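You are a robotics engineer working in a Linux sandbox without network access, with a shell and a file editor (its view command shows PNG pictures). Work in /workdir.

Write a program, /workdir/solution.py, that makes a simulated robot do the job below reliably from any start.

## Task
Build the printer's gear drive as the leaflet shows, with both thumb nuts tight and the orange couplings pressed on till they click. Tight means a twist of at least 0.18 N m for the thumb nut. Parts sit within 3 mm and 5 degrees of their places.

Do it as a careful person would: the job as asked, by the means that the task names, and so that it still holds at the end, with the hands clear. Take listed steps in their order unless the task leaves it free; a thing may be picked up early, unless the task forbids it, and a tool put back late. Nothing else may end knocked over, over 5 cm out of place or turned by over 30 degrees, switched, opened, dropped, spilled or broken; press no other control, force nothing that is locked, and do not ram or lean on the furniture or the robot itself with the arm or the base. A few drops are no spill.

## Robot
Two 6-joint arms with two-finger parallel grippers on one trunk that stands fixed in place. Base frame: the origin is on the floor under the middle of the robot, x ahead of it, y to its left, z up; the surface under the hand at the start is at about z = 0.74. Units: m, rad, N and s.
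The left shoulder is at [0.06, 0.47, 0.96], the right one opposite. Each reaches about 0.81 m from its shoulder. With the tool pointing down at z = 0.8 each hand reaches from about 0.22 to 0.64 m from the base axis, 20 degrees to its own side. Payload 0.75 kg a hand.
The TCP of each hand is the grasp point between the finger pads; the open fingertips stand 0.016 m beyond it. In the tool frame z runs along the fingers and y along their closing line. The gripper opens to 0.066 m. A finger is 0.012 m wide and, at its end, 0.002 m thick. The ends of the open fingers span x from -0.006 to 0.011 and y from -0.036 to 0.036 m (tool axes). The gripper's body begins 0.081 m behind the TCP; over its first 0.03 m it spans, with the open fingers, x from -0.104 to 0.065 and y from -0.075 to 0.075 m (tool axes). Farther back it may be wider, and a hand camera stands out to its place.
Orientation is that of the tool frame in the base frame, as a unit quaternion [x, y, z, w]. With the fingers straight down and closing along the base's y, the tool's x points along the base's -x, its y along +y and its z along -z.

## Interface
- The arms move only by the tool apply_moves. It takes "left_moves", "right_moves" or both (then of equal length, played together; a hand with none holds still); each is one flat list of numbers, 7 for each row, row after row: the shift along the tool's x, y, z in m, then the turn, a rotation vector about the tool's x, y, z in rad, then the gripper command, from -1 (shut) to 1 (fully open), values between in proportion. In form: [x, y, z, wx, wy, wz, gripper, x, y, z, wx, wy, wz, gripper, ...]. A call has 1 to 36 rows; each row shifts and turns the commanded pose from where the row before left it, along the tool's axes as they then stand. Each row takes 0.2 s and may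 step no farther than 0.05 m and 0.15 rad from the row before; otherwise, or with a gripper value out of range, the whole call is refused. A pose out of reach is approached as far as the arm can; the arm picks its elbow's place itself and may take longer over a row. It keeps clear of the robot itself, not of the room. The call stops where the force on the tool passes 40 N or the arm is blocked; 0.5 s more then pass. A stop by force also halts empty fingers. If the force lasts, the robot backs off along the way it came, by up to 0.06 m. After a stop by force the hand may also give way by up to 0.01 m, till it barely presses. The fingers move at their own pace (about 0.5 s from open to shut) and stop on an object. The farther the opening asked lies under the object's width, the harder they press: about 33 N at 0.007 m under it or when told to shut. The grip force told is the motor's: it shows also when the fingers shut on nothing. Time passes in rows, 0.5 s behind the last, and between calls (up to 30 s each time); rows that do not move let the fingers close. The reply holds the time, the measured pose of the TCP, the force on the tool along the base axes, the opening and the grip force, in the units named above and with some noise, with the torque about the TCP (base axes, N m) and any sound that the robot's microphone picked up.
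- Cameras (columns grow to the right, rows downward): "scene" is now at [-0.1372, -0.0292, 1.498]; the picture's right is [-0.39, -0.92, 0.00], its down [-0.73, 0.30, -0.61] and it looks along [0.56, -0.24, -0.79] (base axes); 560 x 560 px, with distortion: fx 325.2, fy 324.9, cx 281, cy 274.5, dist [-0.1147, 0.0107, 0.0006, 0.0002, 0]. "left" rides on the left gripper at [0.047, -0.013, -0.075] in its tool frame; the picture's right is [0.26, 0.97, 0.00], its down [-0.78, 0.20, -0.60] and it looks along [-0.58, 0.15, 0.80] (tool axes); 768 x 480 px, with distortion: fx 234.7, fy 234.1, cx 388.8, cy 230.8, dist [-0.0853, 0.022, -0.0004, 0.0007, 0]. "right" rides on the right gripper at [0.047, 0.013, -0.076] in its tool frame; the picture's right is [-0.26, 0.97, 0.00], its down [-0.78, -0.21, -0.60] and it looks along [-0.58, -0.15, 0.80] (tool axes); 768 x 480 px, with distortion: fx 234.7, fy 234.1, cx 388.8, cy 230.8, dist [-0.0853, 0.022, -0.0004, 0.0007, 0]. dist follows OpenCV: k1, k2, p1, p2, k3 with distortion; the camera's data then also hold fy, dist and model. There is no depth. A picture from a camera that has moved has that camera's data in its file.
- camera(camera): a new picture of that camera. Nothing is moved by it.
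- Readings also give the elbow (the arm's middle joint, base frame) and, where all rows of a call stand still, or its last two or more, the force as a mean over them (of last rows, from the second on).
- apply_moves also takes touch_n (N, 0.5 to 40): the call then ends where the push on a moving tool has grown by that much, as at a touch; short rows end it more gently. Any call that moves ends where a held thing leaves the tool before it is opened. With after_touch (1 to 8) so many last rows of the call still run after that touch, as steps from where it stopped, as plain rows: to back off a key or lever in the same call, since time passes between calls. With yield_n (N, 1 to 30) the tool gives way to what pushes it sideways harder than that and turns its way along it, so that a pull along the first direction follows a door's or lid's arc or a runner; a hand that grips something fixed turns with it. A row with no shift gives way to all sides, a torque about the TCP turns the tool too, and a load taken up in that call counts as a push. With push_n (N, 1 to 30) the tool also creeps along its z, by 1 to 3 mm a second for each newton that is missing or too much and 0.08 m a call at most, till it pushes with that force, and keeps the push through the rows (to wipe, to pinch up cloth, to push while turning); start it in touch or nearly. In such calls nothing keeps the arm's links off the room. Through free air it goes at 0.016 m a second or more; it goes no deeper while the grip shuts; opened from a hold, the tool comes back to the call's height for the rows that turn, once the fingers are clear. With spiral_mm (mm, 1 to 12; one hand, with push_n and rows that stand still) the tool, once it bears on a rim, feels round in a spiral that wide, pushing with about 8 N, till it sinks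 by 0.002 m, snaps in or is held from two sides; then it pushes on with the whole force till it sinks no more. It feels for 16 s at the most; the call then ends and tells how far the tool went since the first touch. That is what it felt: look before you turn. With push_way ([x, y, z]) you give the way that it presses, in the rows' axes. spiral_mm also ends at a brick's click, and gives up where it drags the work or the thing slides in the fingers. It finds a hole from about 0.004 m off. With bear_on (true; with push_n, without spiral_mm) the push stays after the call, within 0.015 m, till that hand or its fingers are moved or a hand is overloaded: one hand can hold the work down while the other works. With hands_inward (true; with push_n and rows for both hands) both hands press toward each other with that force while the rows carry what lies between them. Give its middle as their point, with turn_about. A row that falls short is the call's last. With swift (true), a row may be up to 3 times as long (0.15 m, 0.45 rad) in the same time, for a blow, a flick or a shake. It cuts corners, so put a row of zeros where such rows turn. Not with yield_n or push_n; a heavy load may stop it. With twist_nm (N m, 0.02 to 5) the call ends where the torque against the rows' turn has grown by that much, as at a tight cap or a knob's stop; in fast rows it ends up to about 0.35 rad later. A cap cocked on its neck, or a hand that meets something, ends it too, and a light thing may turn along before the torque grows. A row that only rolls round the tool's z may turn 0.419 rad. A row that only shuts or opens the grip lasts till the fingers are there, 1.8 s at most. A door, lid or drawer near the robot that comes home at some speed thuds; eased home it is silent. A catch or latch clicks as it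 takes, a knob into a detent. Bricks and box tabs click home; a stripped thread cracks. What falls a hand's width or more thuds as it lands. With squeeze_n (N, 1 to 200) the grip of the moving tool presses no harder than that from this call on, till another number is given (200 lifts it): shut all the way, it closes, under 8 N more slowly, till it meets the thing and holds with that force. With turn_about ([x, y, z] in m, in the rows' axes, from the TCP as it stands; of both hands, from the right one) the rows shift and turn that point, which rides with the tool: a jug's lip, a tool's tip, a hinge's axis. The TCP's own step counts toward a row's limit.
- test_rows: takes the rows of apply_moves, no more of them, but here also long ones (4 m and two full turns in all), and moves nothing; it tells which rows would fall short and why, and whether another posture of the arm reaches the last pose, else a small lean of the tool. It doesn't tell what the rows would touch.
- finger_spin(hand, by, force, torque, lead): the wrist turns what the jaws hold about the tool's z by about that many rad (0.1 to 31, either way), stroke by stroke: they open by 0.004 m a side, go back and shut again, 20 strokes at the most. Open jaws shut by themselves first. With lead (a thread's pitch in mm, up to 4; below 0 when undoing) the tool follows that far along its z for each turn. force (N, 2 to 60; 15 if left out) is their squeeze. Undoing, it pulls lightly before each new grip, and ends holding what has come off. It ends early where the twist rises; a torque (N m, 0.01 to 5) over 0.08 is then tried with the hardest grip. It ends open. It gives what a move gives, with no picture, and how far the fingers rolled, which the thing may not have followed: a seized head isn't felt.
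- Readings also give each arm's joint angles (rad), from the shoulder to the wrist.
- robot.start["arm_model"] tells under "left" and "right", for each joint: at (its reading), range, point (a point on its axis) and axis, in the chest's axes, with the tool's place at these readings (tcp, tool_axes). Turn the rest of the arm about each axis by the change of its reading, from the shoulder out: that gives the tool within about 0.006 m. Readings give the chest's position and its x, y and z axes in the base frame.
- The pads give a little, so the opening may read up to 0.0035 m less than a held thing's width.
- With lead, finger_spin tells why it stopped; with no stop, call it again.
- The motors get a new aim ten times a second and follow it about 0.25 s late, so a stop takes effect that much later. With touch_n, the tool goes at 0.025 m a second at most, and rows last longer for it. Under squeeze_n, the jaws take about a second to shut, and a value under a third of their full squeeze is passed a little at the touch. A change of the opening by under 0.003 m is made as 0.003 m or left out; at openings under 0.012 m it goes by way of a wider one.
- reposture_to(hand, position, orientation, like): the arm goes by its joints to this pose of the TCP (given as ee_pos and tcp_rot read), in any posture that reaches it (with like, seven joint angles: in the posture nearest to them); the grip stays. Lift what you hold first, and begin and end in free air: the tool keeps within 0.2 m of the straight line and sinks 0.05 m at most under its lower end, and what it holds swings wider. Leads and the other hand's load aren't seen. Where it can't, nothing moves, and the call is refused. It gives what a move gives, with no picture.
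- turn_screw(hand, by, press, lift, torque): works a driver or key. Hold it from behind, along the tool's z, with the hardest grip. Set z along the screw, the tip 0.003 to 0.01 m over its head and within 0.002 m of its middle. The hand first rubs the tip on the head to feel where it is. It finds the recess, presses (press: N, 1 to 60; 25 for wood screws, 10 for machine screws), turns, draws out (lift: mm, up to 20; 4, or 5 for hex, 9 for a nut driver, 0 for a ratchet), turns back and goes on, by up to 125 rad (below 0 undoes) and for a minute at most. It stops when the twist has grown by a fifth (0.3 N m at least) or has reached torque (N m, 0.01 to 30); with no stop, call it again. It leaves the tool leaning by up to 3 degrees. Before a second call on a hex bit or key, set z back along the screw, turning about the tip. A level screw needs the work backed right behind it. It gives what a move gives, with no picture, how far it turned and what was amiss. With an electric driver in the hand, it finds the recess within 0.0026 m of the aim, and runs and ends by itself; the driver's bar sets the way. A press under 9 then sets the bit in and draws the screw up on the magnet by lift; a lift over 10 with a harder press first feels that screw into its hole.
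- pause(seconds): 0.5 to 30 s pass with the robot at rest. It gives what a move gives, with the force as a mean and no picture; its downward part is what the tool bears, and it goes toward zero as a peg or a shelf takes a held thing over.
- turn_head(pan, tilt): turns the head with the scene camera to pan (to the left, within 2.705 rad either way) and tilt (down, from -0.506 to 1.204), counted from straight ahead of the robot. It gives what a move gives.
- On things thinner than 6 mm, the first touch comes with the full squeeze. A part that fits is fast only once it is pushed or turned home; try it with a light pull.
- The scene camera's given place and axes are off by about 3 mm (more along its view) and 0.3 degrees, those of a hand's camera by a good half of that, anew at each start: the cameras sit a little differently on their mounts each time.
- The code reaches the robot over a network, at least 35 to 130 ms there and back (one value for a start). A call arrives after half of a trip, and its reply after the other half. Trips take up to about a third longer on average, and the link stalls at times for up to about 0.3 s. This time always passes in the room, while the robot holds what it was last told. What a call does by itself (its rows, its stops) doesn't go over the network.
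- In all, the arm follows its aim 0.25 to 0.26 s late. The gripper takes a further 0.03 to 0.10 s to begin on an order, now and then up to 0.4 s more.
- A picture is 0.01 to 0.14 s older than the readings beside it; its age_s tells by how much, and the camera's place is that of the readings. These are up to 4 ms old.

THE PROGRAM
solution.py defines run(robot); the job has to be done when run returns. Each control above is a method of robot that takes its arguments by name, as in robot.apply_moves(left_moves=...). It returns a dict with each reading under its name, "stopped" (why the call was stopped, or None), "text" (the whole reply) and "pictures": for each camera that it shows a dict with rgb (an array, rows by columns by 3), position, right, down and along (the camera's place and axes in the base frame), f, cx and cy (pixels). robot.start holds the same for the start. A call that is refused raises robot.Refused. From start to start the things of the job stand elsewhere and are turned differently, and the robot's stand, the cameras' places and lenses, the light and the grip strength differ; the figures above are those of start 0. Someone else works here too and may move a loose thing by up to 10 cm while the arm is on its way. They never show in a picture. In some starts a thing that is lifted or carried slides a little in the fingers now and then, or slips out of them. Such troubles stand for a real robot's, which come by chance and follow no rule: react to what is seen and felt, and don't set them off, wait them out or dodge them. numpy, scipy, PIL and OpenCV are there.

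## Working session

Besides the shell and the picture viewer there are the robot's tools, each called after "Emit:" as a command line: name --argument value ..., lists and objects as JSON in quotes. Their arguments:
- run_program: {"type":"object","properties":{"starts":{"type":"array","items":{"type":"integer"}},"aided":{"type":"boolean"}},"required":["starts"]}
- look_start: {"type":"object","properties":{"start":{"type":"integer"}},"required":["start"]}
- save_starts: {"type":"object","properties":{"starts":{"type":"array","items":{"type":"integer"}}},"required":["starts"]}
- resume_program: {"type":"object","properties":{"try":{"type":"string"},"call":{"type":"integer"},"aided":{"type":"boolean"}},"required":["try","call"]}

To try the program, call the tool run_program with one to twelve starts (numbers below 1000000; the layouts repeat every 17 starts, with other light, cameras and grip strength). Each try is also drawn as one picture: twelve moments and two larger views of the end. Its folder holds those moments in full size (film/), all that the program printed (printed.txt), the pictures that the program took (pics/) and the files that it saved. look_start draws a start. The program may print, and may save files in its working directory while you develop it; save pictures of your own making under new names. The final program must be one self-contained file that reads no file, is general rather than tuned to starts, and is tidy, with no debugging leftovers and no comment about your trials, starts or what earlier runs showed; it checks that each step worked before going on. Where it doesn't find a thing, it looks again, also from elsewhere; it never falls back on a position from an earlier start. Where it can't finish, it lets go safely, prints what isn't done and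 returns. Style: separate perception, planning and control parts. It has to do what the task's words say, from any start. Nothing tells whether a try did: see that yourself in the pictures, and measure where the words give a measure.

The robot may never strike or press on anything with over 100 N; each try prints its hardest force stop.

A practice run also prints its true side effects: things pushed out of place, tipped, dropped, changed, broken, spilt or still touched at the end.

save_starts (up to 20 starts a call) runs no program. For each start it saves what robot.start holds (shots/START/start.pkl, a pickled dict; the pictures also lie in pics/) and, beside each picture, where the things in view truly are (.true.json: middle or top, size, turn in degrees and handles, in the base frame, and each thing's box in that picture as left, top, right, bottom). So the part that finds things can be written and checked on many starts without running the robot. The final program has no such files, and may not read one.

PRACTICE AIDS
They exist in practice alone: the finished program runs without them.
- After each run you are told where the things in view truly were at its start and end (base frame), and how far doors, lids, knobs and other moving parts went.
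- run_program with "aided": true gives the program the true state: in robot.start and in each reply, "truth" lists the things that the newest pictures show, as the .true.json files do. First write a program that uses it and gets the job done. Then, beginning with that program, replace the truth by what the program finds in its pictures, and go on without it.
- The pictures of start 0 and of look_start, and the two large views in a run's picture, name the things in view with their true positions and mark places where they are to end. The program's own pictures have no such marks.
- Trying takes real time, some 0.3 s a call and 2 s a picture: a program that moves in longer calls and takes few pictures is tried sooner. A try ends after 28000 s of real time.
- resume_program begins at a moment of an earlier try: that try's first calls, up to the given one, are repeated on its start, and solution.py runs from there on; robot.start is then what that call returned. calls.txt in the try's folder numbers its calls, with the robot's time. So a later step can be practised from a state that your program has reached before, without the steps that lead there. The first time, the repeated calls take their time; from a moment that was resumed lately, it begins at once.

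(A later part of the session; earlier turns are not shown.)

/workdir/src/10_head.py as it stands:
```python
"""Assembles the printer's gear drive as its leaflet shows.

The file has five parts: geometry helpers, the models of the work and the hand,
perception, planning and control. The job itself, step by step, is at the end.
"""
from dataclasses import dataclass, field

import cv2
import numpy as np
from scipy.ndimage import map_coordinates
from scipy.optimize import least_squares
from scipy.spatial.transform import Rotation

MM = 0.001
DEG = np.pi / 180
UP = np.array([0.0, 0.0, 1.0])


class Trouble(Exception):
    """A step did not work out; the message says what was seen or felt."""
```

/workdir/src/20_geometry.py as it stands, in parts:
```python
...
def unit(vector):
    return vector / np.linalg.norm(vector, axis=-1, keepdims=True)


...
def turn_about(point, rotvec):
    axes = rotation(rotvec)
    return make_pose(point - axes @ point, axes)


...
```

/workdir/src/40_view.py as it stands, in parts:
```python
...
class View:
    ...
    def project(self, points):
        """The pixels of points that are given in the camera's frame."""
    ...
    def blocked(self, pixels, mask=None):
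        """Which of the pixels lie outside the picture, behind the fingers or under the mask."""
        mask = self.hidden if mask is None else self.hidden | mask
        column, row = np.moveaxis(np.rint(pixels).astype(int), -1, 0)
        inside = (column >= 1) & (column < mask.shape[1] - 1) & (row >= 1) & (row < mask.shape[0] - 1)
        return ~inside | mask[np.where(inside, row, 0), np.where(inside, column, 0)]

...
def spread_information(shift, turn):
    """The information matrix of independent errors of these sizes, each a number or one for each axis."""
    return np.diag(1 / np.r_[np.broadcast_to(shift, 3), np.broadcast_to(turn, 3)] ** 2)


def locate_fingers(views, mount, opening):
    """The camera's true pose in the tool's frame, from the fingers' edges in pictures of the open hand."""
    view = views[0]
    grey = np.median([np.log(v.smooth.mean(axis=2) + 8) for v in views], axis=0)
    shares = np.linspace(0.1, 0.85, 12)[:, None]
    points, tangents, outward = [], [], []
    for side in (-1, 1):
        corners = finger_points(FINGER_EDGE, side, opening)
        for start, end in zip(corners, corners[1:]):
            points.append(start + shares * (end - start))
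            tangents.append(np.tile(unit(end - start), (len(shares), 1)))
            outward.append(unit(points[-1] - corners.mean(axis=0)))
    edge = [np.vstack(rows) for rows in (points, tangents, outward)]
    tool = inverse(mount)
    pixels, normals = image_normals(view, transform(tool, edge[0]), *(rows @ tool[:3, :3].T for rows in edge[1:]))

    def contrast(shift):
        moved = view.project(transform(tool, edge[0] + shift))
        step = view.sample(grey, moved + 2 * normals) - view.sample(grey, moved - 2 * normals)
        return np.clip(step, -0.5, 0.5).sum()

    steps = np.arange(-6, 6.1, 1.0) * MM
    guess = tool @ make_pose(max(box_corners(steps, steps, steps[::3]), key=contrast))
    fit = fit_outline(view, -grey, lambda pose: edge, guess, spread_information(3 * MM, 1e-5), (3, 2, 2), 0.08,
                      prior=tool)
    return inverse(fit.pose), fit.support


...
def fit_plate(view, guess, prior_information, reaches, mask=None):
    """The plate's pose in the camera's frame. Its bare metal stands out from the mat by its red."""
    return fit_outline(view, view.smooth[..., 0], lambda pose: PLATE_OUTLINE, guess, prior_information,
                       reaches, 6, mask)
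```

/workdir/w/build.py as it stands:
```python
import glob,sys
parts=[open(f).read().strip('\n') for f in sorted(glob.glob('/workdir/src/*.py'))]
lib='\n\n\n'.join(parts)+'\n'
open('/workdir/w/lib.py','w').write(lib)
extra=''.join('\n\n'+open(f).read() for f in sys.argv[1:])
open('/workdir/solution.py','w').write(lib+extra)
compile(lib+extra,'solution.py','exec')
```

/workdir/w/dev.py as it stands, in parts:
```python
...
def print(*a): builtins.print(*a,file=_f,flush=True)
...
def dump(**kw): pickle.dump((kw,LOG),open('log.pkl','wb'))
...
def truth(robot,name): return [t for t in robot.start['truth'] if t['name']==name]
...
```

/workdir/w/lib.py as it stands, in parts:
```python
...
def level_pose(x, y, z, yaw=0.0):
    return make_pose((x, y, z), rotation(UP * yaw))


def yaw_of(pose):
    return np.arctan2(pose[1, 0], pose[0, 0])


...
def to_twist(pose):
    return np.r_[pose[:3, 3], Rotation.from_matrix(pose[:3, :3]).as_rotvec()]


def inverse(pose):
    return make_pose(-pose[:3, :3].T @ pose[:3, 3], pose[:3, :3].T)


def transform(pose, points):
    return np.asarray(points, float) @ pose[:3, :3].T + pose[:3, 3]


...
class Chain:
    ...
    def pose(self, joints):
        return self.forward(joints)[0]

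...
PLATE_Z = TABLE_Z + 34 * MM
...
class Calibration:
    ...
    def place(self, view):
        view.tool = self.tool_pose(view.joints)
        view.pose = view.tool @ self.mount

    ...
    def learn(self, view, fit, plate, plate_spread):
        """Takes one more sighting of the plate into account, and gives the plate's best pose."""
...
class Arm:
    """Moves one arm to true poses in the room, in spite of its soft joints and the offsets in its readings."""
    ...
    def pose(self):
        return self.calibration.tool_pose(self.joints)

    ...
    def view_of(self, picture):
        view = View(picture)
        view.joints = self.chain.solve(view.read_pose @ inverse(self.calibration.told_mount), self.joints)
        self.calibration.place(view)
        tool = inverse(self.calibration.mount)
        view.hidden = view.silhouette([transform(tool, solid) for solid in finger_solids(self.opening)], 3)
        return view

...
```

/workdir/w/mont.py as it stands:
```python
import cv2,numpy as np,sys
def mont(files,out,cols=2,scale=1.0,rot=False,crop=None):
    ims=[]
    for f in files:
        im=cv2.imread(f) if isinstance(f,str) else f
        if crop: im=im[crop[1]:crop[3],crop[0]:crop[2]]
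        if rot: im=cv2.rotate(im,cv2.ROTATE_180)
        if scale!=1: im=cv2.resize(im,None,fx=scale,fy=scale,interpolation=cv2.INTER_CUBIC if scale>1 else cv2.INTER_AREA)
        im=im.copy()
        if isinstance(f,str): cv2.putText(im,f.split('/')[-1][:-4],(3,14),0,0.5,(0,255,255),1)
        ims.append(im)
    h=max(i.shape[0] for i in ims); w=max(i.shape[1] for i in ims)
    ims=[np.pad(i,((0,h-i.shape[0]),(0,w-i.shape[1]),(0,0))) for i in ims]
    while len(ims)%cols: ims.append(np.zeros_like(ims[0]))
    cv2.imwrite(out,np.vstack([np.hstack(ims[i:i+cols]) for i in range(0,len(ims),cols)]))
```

```bash
cd /workdir && python3 - <<'E'
import re
s=open('src/40_view.py').read()
s=s.replace('''    view = views[0]
    grey = np.median(''','''    view = copy(views[0])
    view.hidden = np.zeros_like(view.hidden)
    grey = np.median(''')
open('src/40_view.py','w').write(s)
s=open('src/10_head.py').read()
s=s.replace("from dataclasses import","from copy import copy\nfrom dataclasses import")
open('src/10_head.py','w').write(s)
E
python3 w/build.py
cat > w/off.py <<'E'
import sys,pickle,glob,json,os; sys.path.insert(0,'/workdir/w')
from lib import *
from mont import mont
np.set_printoptions(precision=2,suppress=True,linewidth=200)
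class R: pass
def arm_for(start,side='right'):
    r=R(); r.start=pickle.load(open(f'/workdir/shots/{start%17}/start.pkl','rb')); return Arm(r,side)
def pic(path):
    j=json.load(open(path+'.json')); j['rgb']=cv2.imread(path+'.png')[...,::-1]; return j
def rectify(v,pose,x0,x1,y0,y1,z=0,res=0.0002):
    "pose: object in camera frame"
    X,Y=np.meshgrid(np.arange(x0,x1,res),np.arange(y1,y0,-res))
    uv=v.project(transform(pose,np.stack([X,Y,X*0+z],-1))).astype(np.float32)
    return cv2.remap(v.rgb[...,::-1].copy(),uv[...,0],uv[...,1],cv2.INTER_CUBIC)
def calib(run,start,skip=(),n=6,xy=None):
    a=arm_for(start); files=sorted(glob.glob(f'/workdir/runs/{run}/pics/*_right.png'))[1:]
    views=[]
    for f in files:
        v=a.view_of(pic(f[:-4])); v.name=os.path.basename(f)[:3]; a.joints=v.joints; views.append(v)
    m,sup=locate_fingers(views[:12],a.calibration.told_mount,0.0659); a.calibration.mount=a.calibration.finger_mount=m
    print('mount',(m[:3,3]-a.calibration.told_mount[:3,3])*1e3,sup)
    plate=level_pose(*xy[:2],PLATE_Z,xy[2]*DEG)
    for i,v in enumerate(views[:n]):
        if i in skip: continue
        a.calibration.place(v)
        f=fit_plate(v,inverse(v.pose)@plate,spread_information(.05,.3),(30,15,8,4,2,2) if i==0 else (12,6,3,2,2)); v.fit=f
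        plate=a.calibration.learn(v,f,plate,[.02,.02,.1]); a.calibration.place(v)
        print('cal',v.name,f.inliers,f.expected,a.calibration.offsets/DEG,plate[:2,3]*1e3,round(yaw_of(plate)/DEG,2),to_twist(inverse(v.pose@f.pose)@plate)*1e3)
    for v in views: a.calibration.place(v)
    print(a.calibration.spread/DEG, to_twist(inverse(m)@a.calibration.mount)*1e3)
    return a,views,plate
E
python3 - <<'E'
import sys; sys.path.insert(0,'/workdir/w')
from off import *
a,V,P=calib('006_start0',0,n=17,xy=(.464,-.285,-78))
b,W,Q=calib('006_start11',11,skip=(3,),n=17,xy=(.5,-.18,-90))
pickle.dump(((V,P),(W,Q)),open('w/006.pkl','wb'))
mont([v.rgb[...,::-1] for v in V[6:17]],'w/a.png',3,0.66)
E
```

```text
mount [-1.17  1.63  2.25] 1.0
cal 002 325 335 [-0.31 -0.06 -0.07  3.12  0.03  0.12] [ 461.84 -277.18] -76.11 [ 0.03  0.    0.01 -0.13  0.45 -0.  ]
cal 004 272 275 [-0.03 -0.15  0.07  3.17  0.12  1.26] [ 459.86 -275.37] -77.06 [ 0.16 -0.18  0.12 -2.89 -0.6   1.17]
cal 007 238 240 [ 0.   -0.12  0.    3.12  0.27  1.1 ] [ 459.61 -275.97] -76.84 [-0.6   0.12  0.24 -2.03 -1.89 -0.37]
cal 009 299 306 [ 0.01 -0.25  0.2   3.09  0.22  1.28] [ 458.77 -276.56] -76.98 [-0.03  0.24 -0.03 -2.94 -0.32 -1.11]
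cal 012 288 298 [ 0.01 -0.25  0.19  2.98  0.16  1.22] [ 459.39 -276.96] -76.89 [-0.49  0.07  0.01  0.82 -1.57 -0.48]
cal 014 288 294 [ 0.   -0.28  0.24  2.96  0.18  1.11] [ 459.21 -277.28] -76.77 [-0.15 -0.2  -0.15 -1.26  1.97 -0.87]
cal 017 287 310 [ 0.   -0.3   0.27  2.95  0.16  1.11] [ 459.16 -277.31] -76.78 [0.01 0.07 0.16 0.29 0.88 0.86]
cal 019 277 291 [ 0.   -0.32  0.3   2.94  0.15  1.14] [ 459.11 -277.31] -76.81 [ 0.18 -0.05  0.24 -0.91  2.31  1.36]
cal 021 254 269 [ 0.   -0.34  0.33  2.94  0.13  1.13] [ 459.1  -277.36] -76.8 [-0.08 -0.16  0.08  0.95  0.72  0.38]
cal 023 236 252 [ 0.   -0.36  0.37  2.93  0.1   1.1 ] [ 459.04 -277.47] -76.76 [-0.18 -0.21 -0.09  0.81 -0.13  0.14]
cal 026 209 221 [ 0.   -0.39  0.41  2.92  0.1   1.11] [ 458.9 -277.6] -76.77 [-0.17  0.   -0.23  2.54  1.16  0.51]
cal 028 307 317 [-0.   -0.4   0.43  2.92  0.09  1.11] [ 458.81 -277.6 ] -76.78 [ 0.37 -0.04  0.   -1.94  0.27  0.7 ]
cal 030 235 247 [-0.   -0.4   0.44  2.93  0.09  1.11] [ 458.82 -277.55] -76.79 [ 0.65 -0.4   0.09 -1.31  1.87  0.68]
cal 033 170 174 [-0.   -0.4   0.43  2.94  0.1   1.08] [ 458.86 -277.5 ] -76.76 [ 0.3  -0.53  0.28 -6.64  2.32  0.74]
cal 036 329 337 [ 0.   -0.44  0.49  2.95  0.1   1.04] [ 458.67 -277.67] -76.73 [-0.88 -0.62  0.03 -0.26  0.33  0.99]
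cal 038 252 255 [ 0.   -0.44  0.48  2.95  0.11  1.03] [ 458.66 -277.67] -76.73 [-0.23 -0.1   0.07 -1.09  0.9   0.46]
cal 040 166 170 [ 0.   -0.44  0.48  2.95  0.12  1.04] [ 458.66 -277.71] -76.74 [-0.37 -0.02  0.49 -3.26 -1.79  0.41]
[1.07 0.1  0.15 0.04 0.08 0.18] [-0.19 -0.32 -0.05 -3.25  1.72  1.51]
mount [-0.96  2.26  1.13] 0.9305555555555556
cal 002 339 345 [-0.14 -0.1  -0.16  3.45 -2.97 -0.01] [ 505.86 -170.85] -90.17 [ 0.03 -0.    0.    0.17  0.52  0.03]
cal 005 279 291 [-0.03 -0.11 -0.2   3.45 -3.03 -0.13] [ 505.97 -169.8 ] -90.03 [ 0.05 -0.14  0.37 -2.03  1.75  2.  ]
cal 008 239 242 [-0.02 -0.1  -0.23  3.52 -3.   -0.45] [ 505.8  -169.63] -89.72 [-0.63  0.11  0.11  1.84 -0.13  0.17]
cal 013 25 244 [-0.43 -2.68  4.24  4.42 -3.68 -8.88] [ 493.91 -174.65] -81.94 [  3.57  -2.63  -6.69  96.16 -49.66 -67.33]
cal 015 332 334 [ 0.1  -2.52  4.05  4.06 -4.07 -4.13] [ 492.2  -172.59] -86.27 [ 1.6   1.22 -0.95 -8.26 -6.71  5.44]
cal 018 198 296 [ 0.11 -2.14  3.5   3.89 -4.13 -2.97] [ 494.57 -173.18] -87.3 [-3.83  1.54 -3.02 11.99 -2.08 -7.69]
cal 020 271 287 [ 0.09 -2.22  3.58  3.68 -4.31 -2.14] [ 495.57 -174.43] -88.06 [-2.68 -0.31  0.92 13.71 12.37 -2.71]
cal 022 251 266 [ 0.06 -2.1   3.32  3.56 -4.15 -1.51] [ 496.01 -175.25] -88.64 [-1.84  1.48  1.39 11.85  9.74 -1.19]
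cal 024 235 246 [ 0.04 -1.95  3.    3.53 -3.94 -0.9 ] [ 496.19 -175.47] -89.26 [-0.82  1.83  1.34 12.34  5.75 -0.29]
cal 027 204 213 [ 0.02 -1.84  2.78  3.57 -3.81 -0.53] [ 496.37 -175.33] -89.66 [ 0.03  1.68  1.28 11.07  1.38 -0.5 ]
cal 029 303 318 [ 0.01 -3.18  4.78  3.55 -4.68 -0.21] [ 491.16 -179.01] -89.84 [-4.25 -0.29  8.71 49.18 45.34 -5.2 ]
cal 031 188 366 [ 0.01 -3.77  5.37  3.88 -5.05 -0.09] [ 490.12 -179.81] -90.06 [-67.65  -2.57  40.8  -10.43 -42.21   3.51]
cal 034 179 181 [-0.   -3.43  4.91  3.76 -4.91 -0.43] [ 492.14 -178.88] -89.71 [  4.28  -1.81  -5.14   7.23 -11.53   3.2 ]
cal 037 318 332 [-0.01 -3.25  4.65  3.72 -4.88 -0.64] [ 493.19 -178.1 ] -89.51 [ 2.44 -0.3  -2.92 -2.37  6.68  4.47]
cal 039 244 250 [-0.01 -3.09  4.45  3.73 -4.81 -0.78] [ 493.86 -177.58] -89.39 [ 0.91 -1.87 -4.13 -5.1   5.8   2.73]
cal 041 161 168 [-0.   -2.71  3.87  3.74 -4.59 -0.83] [ 495.59 -176.35] -89.34 [ 2.46 -4.65 -4.73 -1.95  7.49 -0.37]
[1.03 0.09 0.15 0.04 0.08 0.19] [ 0.49  0.79  0.13  7.96 -4.4  -3.45]
```

View /workdir/w/a.png

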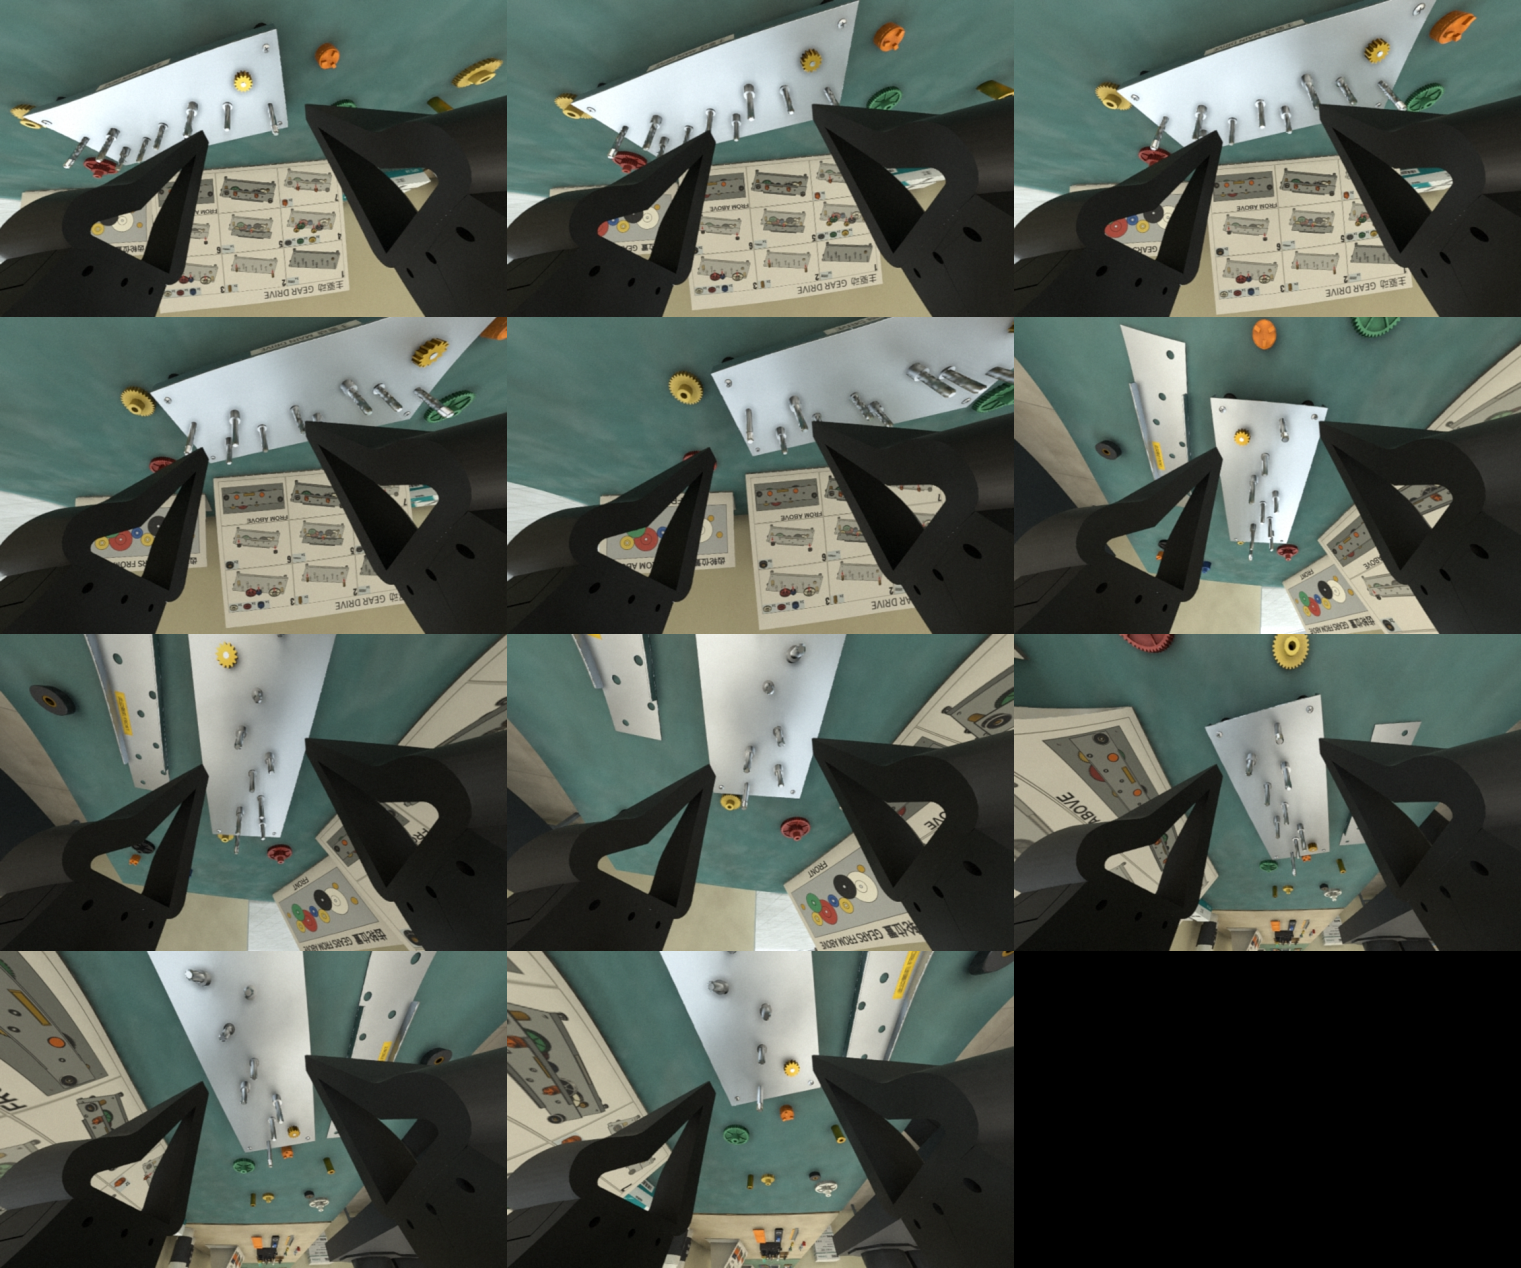

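```bash
cd /workdir && python3 - <<'E'
import sys; sys.path.insert(0,'/workdir/w')
from off import *
a,V,P=calib('006_start0',0,n=17,xy=(.464,-.285,-78))
b,W,Q=calib('006_start11',11,skip=(3,4,10,11),n=17,xy=(.5,-.18,-90))
for v in W[:17]:
    if not hasattr(v,'fit'): v.fit=None
pickle.dump(((V,P),(W,Q)),open('w/006.pkl','wb'))
G=[v for v in V[:17]+W[:17] if v.fit is not None and v.fit.support>.85]
print(len(G))
def comp(z,res=.0002):
    X,Y=np.meshgrid(np.arange(-.135,.135,res),np.arange(.06,-.06,-res)); acc=[]
    for v in G:
        Pc=transform(v.fit.pose,np.stack([X,Y,X*0+z],-1)); uv=v.project(Pc)
        im=cv2.remap(v.rgb.astype(np.float32),uv[...,0].astype(np.float32),uv[...,1].astype(np.float32),cv2.INTER_CUBIC)
        bad=v.blocked(uv)|(np.linalg.norm(Pc,axis=-1)>.2)
        im[bad]=np.nan; acc.append(im)
    return np.nan_to_num(np.nanmedian(acc,0))[...,::-1].clip(0,255).astype(np.uint8)
import warnings; warnings.simplefilter('ignore')
mont([comp(z) for z in (0.002,.035)],'w/a.png',1)
E
```

```text
mount [-1.17  1.63  2.25] 1.0
cal 002 325 335 [-0.31 -0.06 -0.07  3.12  0.03  0.12] [ 461.84 -277.18] -76.11 [ 0.03  0.    0.01 -0.13  0.45 -0.  ]
cal 004 272 275 [-0.03 -0.15  0.07  3.17  0.12  1.26] [ 459.86 -275.37] -77.06 [ 0.16 -0.18  0.12 -2.89 -0.6   1.17]
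cal 007 238 240 [ 0.   -0.12  0.    3.12  0.27  1.1 ] [ 459.61 -275.97] -76.84 [-0.6   0.12  0.24 -2.03 -1.89 -0.37]
cal 009 299 306 [ 0.01 -0.25  0.2   3.09  0.22  1.28] [ 458.77 -276.56] -76.98 [-0.03  0.24 -0.03 -2.94 -0.32 -1.11]
cal 012 288 298 [ 0.01 -0.25  0.19  2.98  0.16  1.22] [ 459.39 -276.96] -76.89 [-0.49  0.07  0.01  0.82 -1.57 -0.48]
cal 014 288 294 [ 0.   -0.28  0.24  2.96  0.18  1.11] [ 459.21 -277.28] -76.77 [-0.15 -0.2  -0.15 -1.26  1.97 -0.87]
cal 017 287 310 [ 0.   -0.3   0.27  2.95  0.16  1.11] [ 459.16 -277.31] -76.78 [0.01 0.07 0.16 0.29 0.88 0.86]
cal 019 277 291 [ 0.   -0.32  0.3   2.94  0.15  1.14] [ 459.11 -277.31] -76.81 [ 0.18 -0.05  0.24 -0.91  2.31  1.36]
cal 021 254 269 [ 0.   -0.34  0.33  2.94  0.13  1.13] [ 459.1  -277.36] -76.8 [-0.08 -0.16  0.08  0.95  0.72  0.38]
cal 023 236 252 [ 0.   -0.36  0.37  2.93  0.1   1.1 ] [ 459.04 -277.47] -76.76 [-0.18 -0.21 -0.09  0.81 -0.13  0.14]
cal 026 209 221 [ 0.   -0.39  0.41  2.92  0.1   1.11] [ 458.9 -277.6] -76.77 [-0.17  0.   -0.23  2.54  1.16  0.51]
cal 028 307 317 [-0.   -0.4   0.43  2.92  0.09  1.11] [ 458.81 -277.6 ] -76.78 [ 0.37 -0.04  0.   -1.94  0.27  0.7 ]
cal 030 235 247 [-0.   -0.4   0.44  2.93  0.09  1.11] [ 458.82 -277.55] -76.79 [ 0.65 -0.4   0.09 -1.31  1.87  0.68]
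cal 033 170 174 [-0.   -0.4   0.43  2.94  0.1   1.08] [ 458.86 -277.5 ] -76.76 [ 0.3  -0.53  0.28 -6.64  2.32  0.74]
cal 036 329 337 [ 0.   -0.44  0.49  2.95  0.1   1.04] [ 458.67 -277.67] -76.73 [-0.88 -0.62  0.03 -0.26  0.33  0.99]
cal 038 252 255 [ 0.   -0.44  0.48  2.95  0.11  1.03] [ 458.66 -277.67] -76.73 [-0.23 -0.1   0.07 -1.09  0.9   0.46]
cal 040 166 170 [ 0.   -0.44  0.48  2.95  0.12  1.04] [ 458.66 -277.71] -76.74 [-0.37 -0.02  0.49 -3.26 -1.79  0.41]
[1.07 0.1  0.15 0.04 0.08 0.18] [-0.19 -0.32 -0.05 -3.25  1.72  1.51]
mount [-0.96  2.26  1.13] 0.9305555555555556
cal 002 339 345 [-0.14 -0.1  -0.16  3.45 -2.97 -0.01] [ 505.86 -170.85] -90.17 [ 0.03 -0.    0.    0.17  0.52  0.03]
cal 005 279 291 [-0.03 -0.11 -0.2   3.45 -3.03 -0.13] [ 505.97 -169.8 ] -90.03 [ 0.05 -0.14  0.37 -2.03  1.75  2.  ]
cal 008 239 242 [-0.02 -0.1  -0.23  3.52 -3.   -0.45] [ 505.8  -169.63] -89.72 [-0.63  0.11  0.11  1.84 -0.13  0.17]
cal 015 332 334 [-0.01 -0.17 -0.09  3.53 -3.08 -0.36] [ 505.43 -169.62] -89.77 [ 0.07  0.11 -0.36 -1.71  0.99 -1.37]
cal 018 270 288 [ 0.   -0.3   0.12  3.45 -3.15 -0.56] [ 505.18 -170.13] -89.57 [ 0.   -0.02  0.69 -0.17  0.75  1.56]
cal 020 271 287 [ 0.   -0.34  0.17  3.43 -3.17 -0.58] [ 505.21 -170.23] -89.56 [ 0.08 -0.05  0.48  0.65  0.1   1.09]
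cal 022 251 266 [ 0.   -0.38  0.24  3.41 -3.23 -0.61] [ 505.26 -170.3 ] -89.54 [ 0.11 -0.2   0.28  0.86  1.16  1.51]
cal 024 235 246 [-0.   -0.41  0.29  3.4  -3.28 -0.7 ] [ 505.39 -170.31] -89.46 [ 0.18 -0.29 -0.1   2.2   0.68  1.19]
cal 031 192 356 [ 0.33 -4.61  6.81  3.44 -4.32  3.76] [ 480.85 -192.22] -93.56 [-50.36  -2.29  30.32   2.86   3.42   2.  ]
cal 034 179 181 [ 0.03 -3.52  5.11  3.27 -3.91  2.36] [ 489.14 -189.69] -92.41 [ 9.76 -2.45 -3.64 17.12 25.02  1.71]
cal 037 318 332 [-0.05 -2.57  3.55  3.09 -3.63  1.06] [ 495.72 -185.57] -91.14 [ 8.14 -1.33 -2.65  5.35  5.22  1.69]
cal 039 244 250 [-0.03 -2.22  3.02  3.06 -3.52  0.78] [ 497.45 -183.87] -90.84 [ 5.6  -0.79 -3.33 -1.32  7.39  1.15]
cal 041 161 168 [-0.03 -1.62  2.05  3.06 -3.19  0.54] [ 500.18 -181.51] -90.6 [ 5.84 -1.01 -3.68 -2.23 10.22 -0.12]
[1.03 0.12 0.21 0.05 0.1  0.2 ] [ 0.33 -0.51 -0.07 -5.05 -2.93 -2.11]
29
```

View /workdir/w/a.png

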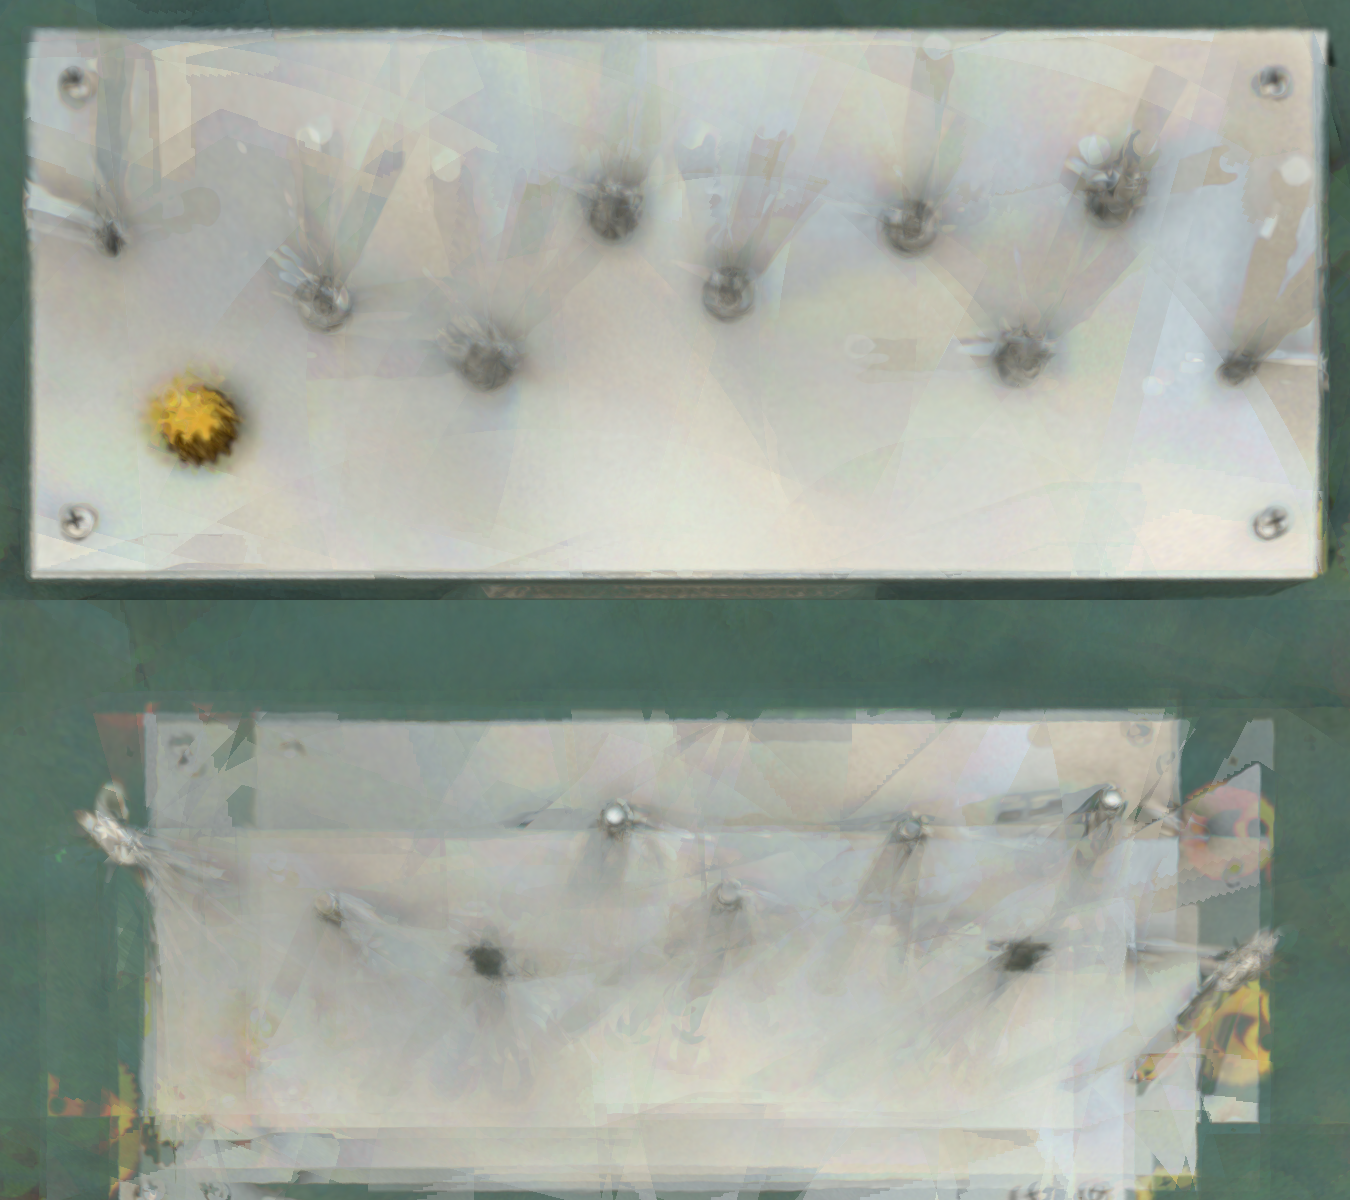

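```bash
cd /workdir && cat >> w/off.py <<'E'
def side_view(v,pose,xy,half,z0,z1,res=.0001,grid=.005):
    "pose: frame in camera; vertical plane through xy facing the camera"
    c=inverse(pose)[:3,3]; d=np.r_[c[:2]-xy,0]; el=np.degrees(np.arctan2(c[2]-(z0+z1)/2,np.linalg.norm(d))); dist=np.linalg.norm(c-np.r_[xy,(z0+z1)/2]); s=np.cross(UP,unit(d))
    U,Z=np.meshgrid(np.arange(-half,half,res),np.arange(z1,z0,-res))
    uv=v.project(transform(pose,np.r_[xy,0]+U[...,None]*s+Z[...,None]*UP))
    im=cv2.remap(v.rgb[...,::-1].copy(),uv[...,0].astype(np.float32),uv[...,1].astype(np.float32),cv2.INTER_CUBIC)
    bad=v.blocked(uv).mean()
    for z in np.arange(np.ceil(z0/grid)*grid,z1,grid):
        r=int(round((z1-z)/res)); cv2.line(im,(0,r),(12 if round(z/grid)%2 else 24,r),(0,0,255),1); cv2.line(im,(im.shape[1]-12,r),(im.shape[1],r),(0,0,255),1)
    for u in np.arange(-np.floor(half/grid)*grid,half,grid):
        k=int(round((u+half)/res)); cv2.line(im,(k,0),(k,14 if abs(u)<1e-6 else 7),(0,0,255),1); cv2.line(im,(k,im.shape[0]-(14 if abs(u)<1e-6 else 7)),(k,im.shape[0]),(0,0,255),1)
    cv2.putText(im,'%.0f'%el,(2,30),0,.5,(255,0,0),1)
    return im,el,dist,bad
E
python3 - <<'E'
import sys; sys.path.insert(0,'/workdir/w')
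from off import *
(V,P),(W,Q)=pickle.load(open('w/006.pkl','rb'))
G=[v for v in V[:17]+W[:17] if v.fit is not None and v.fit.support>.85]
pins=dict(sL=(-113,13),white=(-70.25,-.25),black=(-37.36,-12.22),y1=(-12.29,17.66),blue=(10.65,1.6),red=(47.3,14.94),green=(69.15,-11.11),y2=(87.65,20.93),sR=(113,-13),pinion=(-95,-25))
rows=[[],[]]
for n,p in pins.items():
    o=[side_view(v,v.fit.pose,np.array(p)*MM,.008,-.006,.052) for v in G]
    o=sorted([x for x in o if x[3]<.05],key=lambda x:x[2]/np.cos(np.radians(x[1])))
    for k in (0,1): rows[k].append(o[k][0])
mont(rows[0]+rows[1],'w/a.png',10)
E
```

```text
(no output)
```

View /workdir/w/a.png

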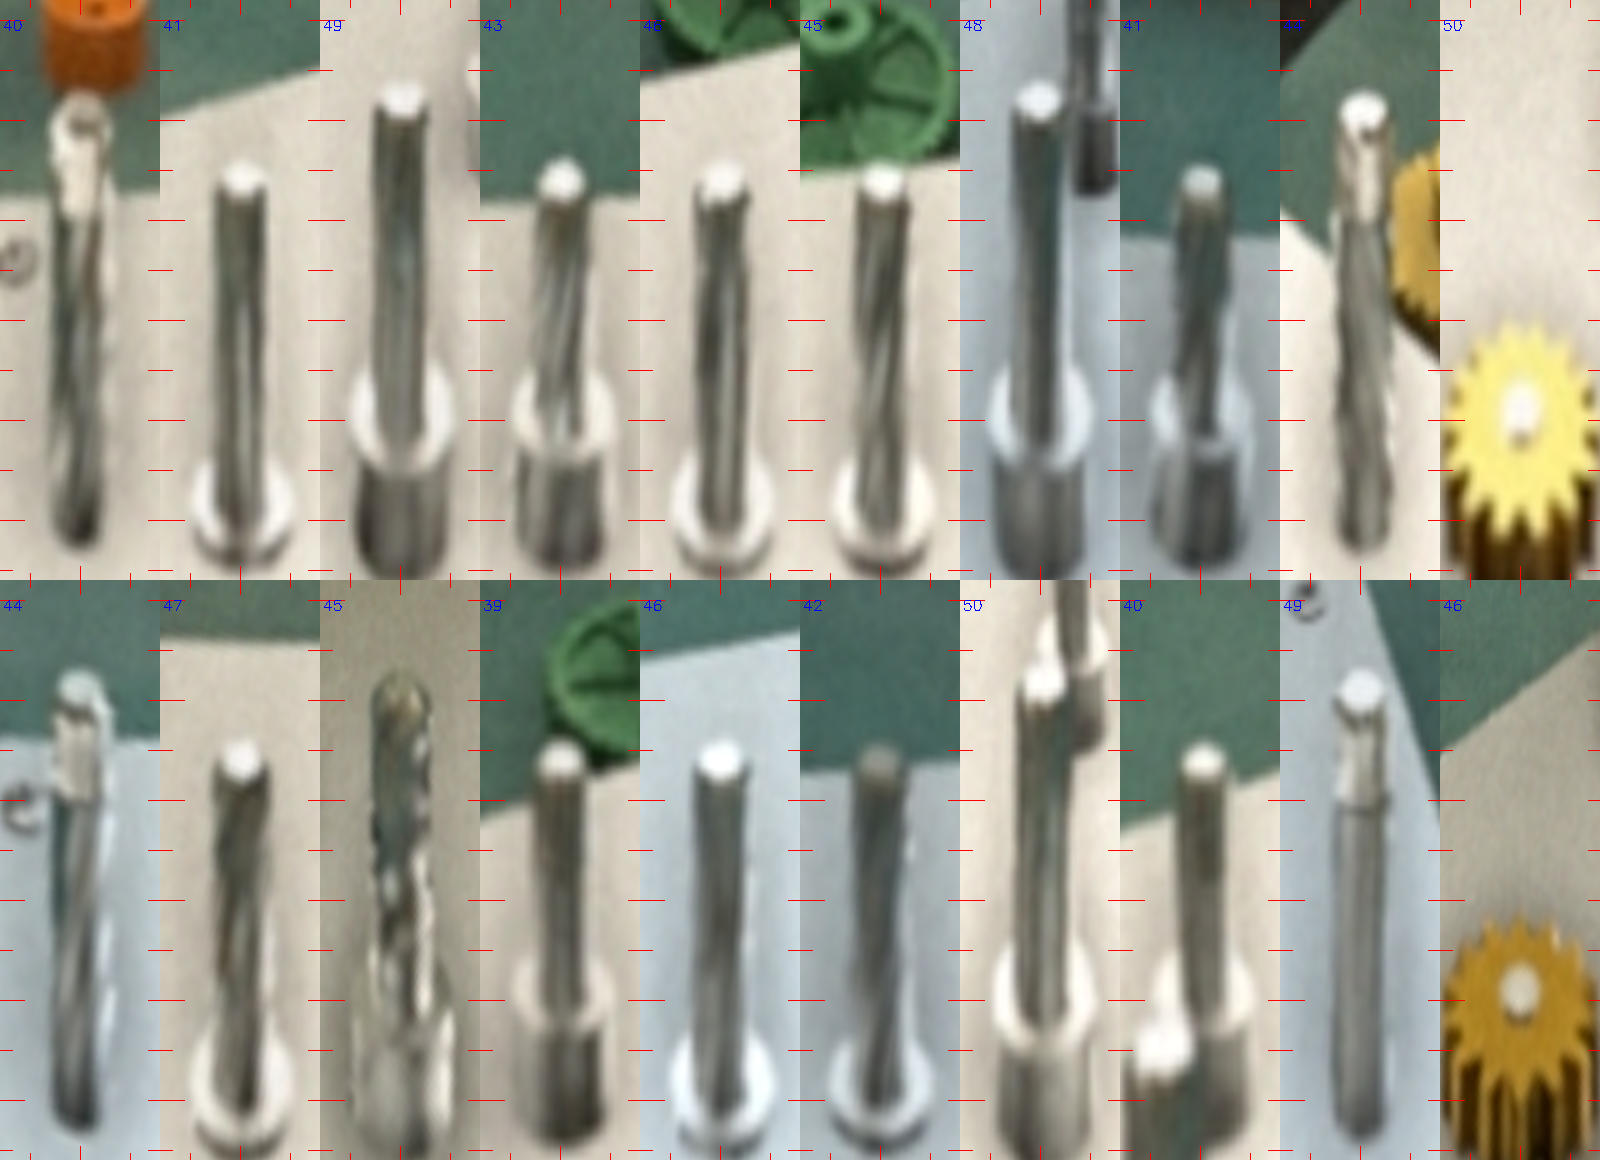

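```bash
cd /workdir && python3 - <<'E'
import sys; sys.path.insert(0,'/workdir/w')
from off import *
(V,P),(W,Q)=pickle.load(open('w/006.pkl','rb'))
kw,LOG=pickle.load(open('runs/006_start0/log.pkl','rb'))
L=[l for l in LOG if l['side']=='right']
print(len(V),len(L))
for v,l in zip(V[6:],L): v.tag=l['tag']; v.truth=l.get('truth')
mont([v.rgb[...,::-1] for v in V[17:33]],'w/a.png',4,1,crop=(200,60,600,340))
pickle.dump(((V,P),(W,Q)),open('w/006.pkl','wb'))
print([(v.name,v.tag) for v in V[17:]])
E
```

```text
39 33
[('045', 'black drum gear'), ('048', 'black drum gear'), ('051', 'tall blue gear'), ('054', 'tall blue gear'), ('057', 'red double gear'), ('060', 'red double gear'), ('063', 'yellow idler gear'), ('066', 'yellow idler gear'), ('070', 'brass spacer'), ('072', 'brass spacer'), ('076', 'drive coupling'), ('078', 'drive coupling'), ('082', 'thumb nut'), ('084', 'thumb nut'), ('088', 'drive coupling'), ('090', 'drive coupling'), ('094', 'cover'), ('096', 'cover'), ('099', 'cover'), ('102', 'cover'), ('104', 'cover'), ('106', 'cover')]
```

View /workdir/w/a.png

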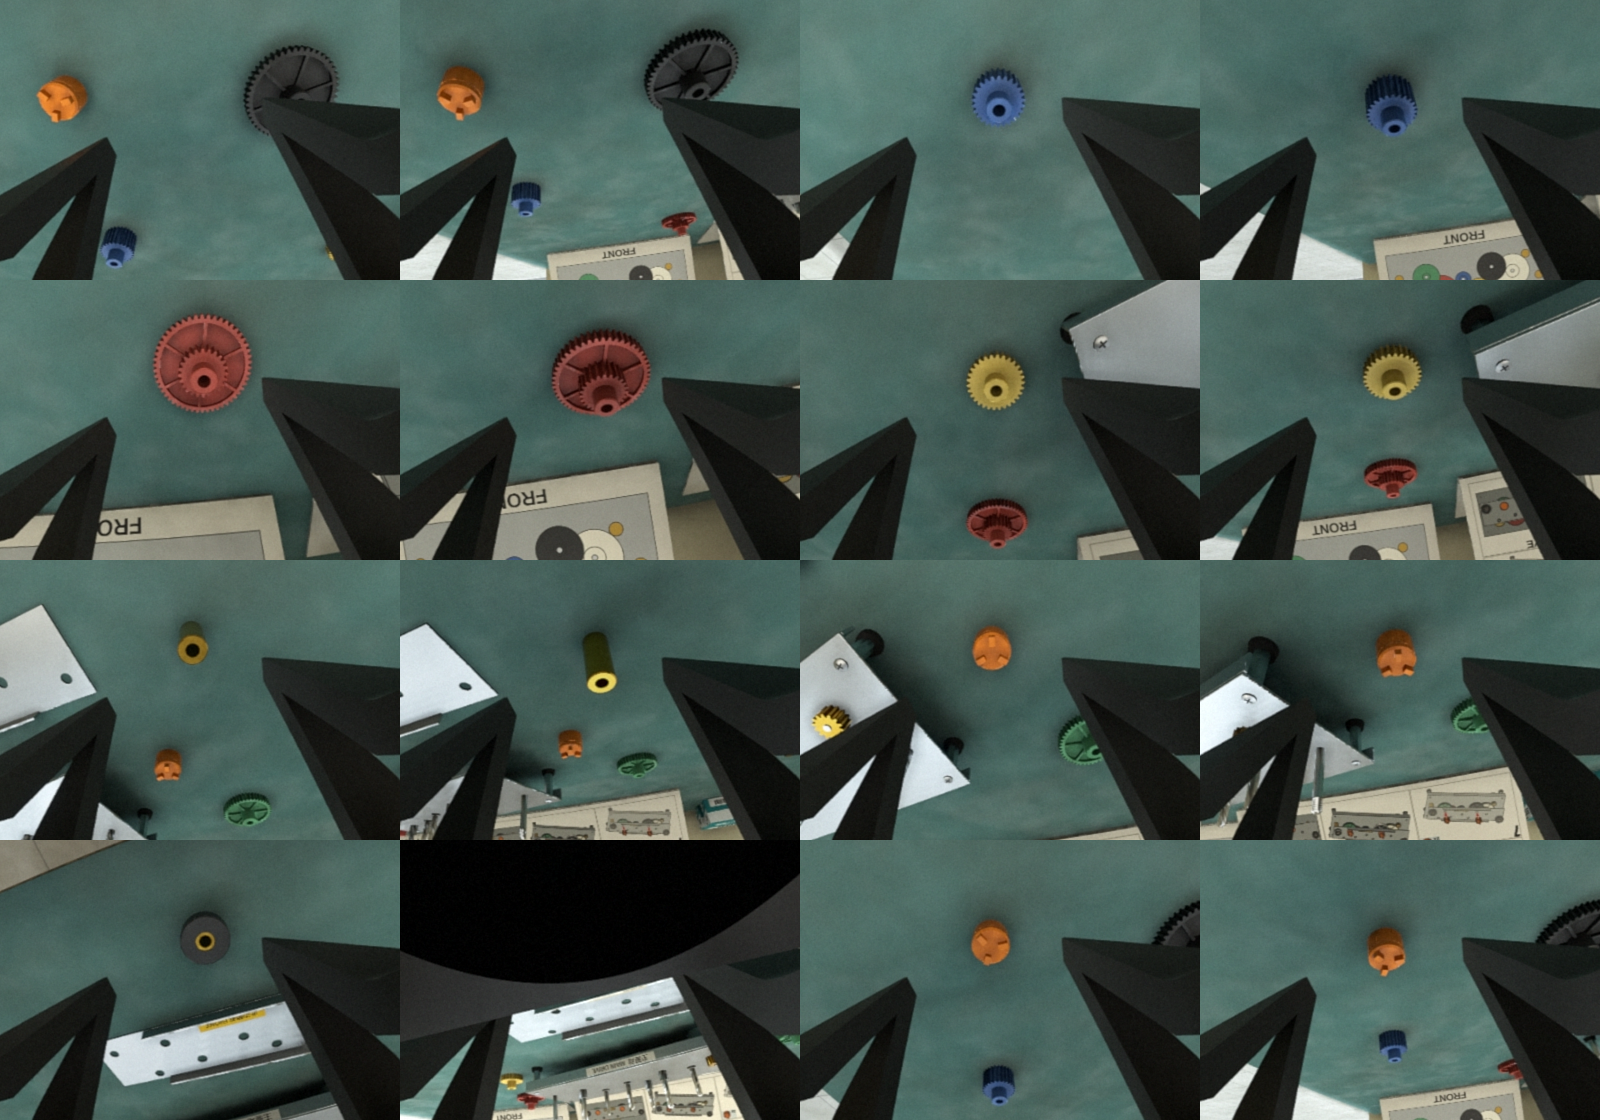

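```bash
cd /workdir && python3 - <<'E'
import sys; sys.path.insert(0,'/workdir/w')
from off import *
(V,P),(W,Q)=pickle.load(open('w/006.pkl','rb'))
s=np.array([.06,-.47,0]); t=np.array([.464,-.285,0])-s; e=P[:3,3]-s
d=np.arctan2(e[1],e[0])-np.arctan2(t[1],t[0]); print(d/DEG,np.hypot(*e[:2])-np.hypot(*t[:2]))
C=turn_about(s,UP*d)
ims=[];tops=[]
for v in V[17:33]:
    c=np.array(v.truth['centre'],float)
    if 'black' in v.tag: c[:2]=.302,-.508
    c=transform(C,c)
    if v.name=='084': continue
    F=inverse(v.pose)@level_pose(0,0,.74)
    if int(v.name) in(48,54,60,66,72,78,82,90):
        ims.append(side_view(v,F,c[:2],.03,-.025,.04,res=.00015)[0])
        print(v.tag,v.truth['size'])
mont(ims,'w/a.png',4)
E
```

```text
1.146400395822947 -0.0017337919501270171
black drum gear [0.047, 0.047, 0.018]
tall blue gear [0.025, 0.025, 0.027]
red double gear [0.051, 0.051, 0.027]
yellow idler gear [0.029, 0.029, 0.018]
brass spacer [0.014, 0.014, 0.03]
drive coupling [0.02, 0.02, 0.019]
thumb nut [0.026, 0.026, 0.014]
drive coupling [0.02, 0.02, 0.019]
```

View /workdir/w/a.png

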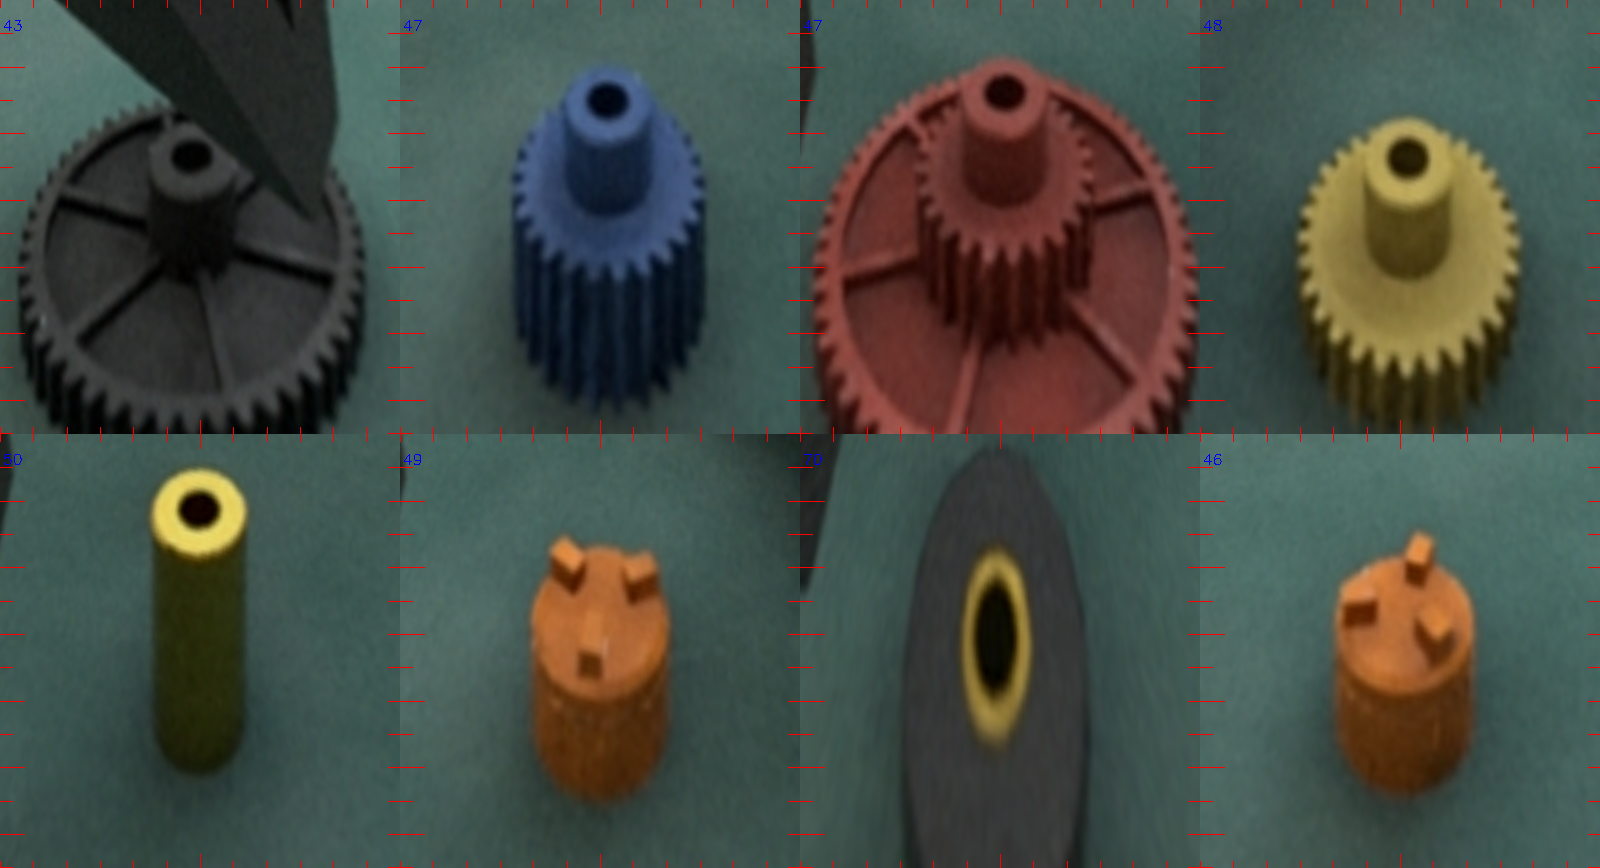

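```bash
cd /workdir && python3 - <<'E'
import sys; sys.path.insert(0,'/workdir/w')
from off import *
(V,P),(W,Q)=pickle.load(open('w/006.pkl','rb'))
mont([v.rgb[...,::-1] for v in V[33:39]]+['runs/006_start0/pics/110_left.png','runs/006_start0/pics/113_left.png'],'w/a.png',2,1)
E
```

```text
(no output)
```

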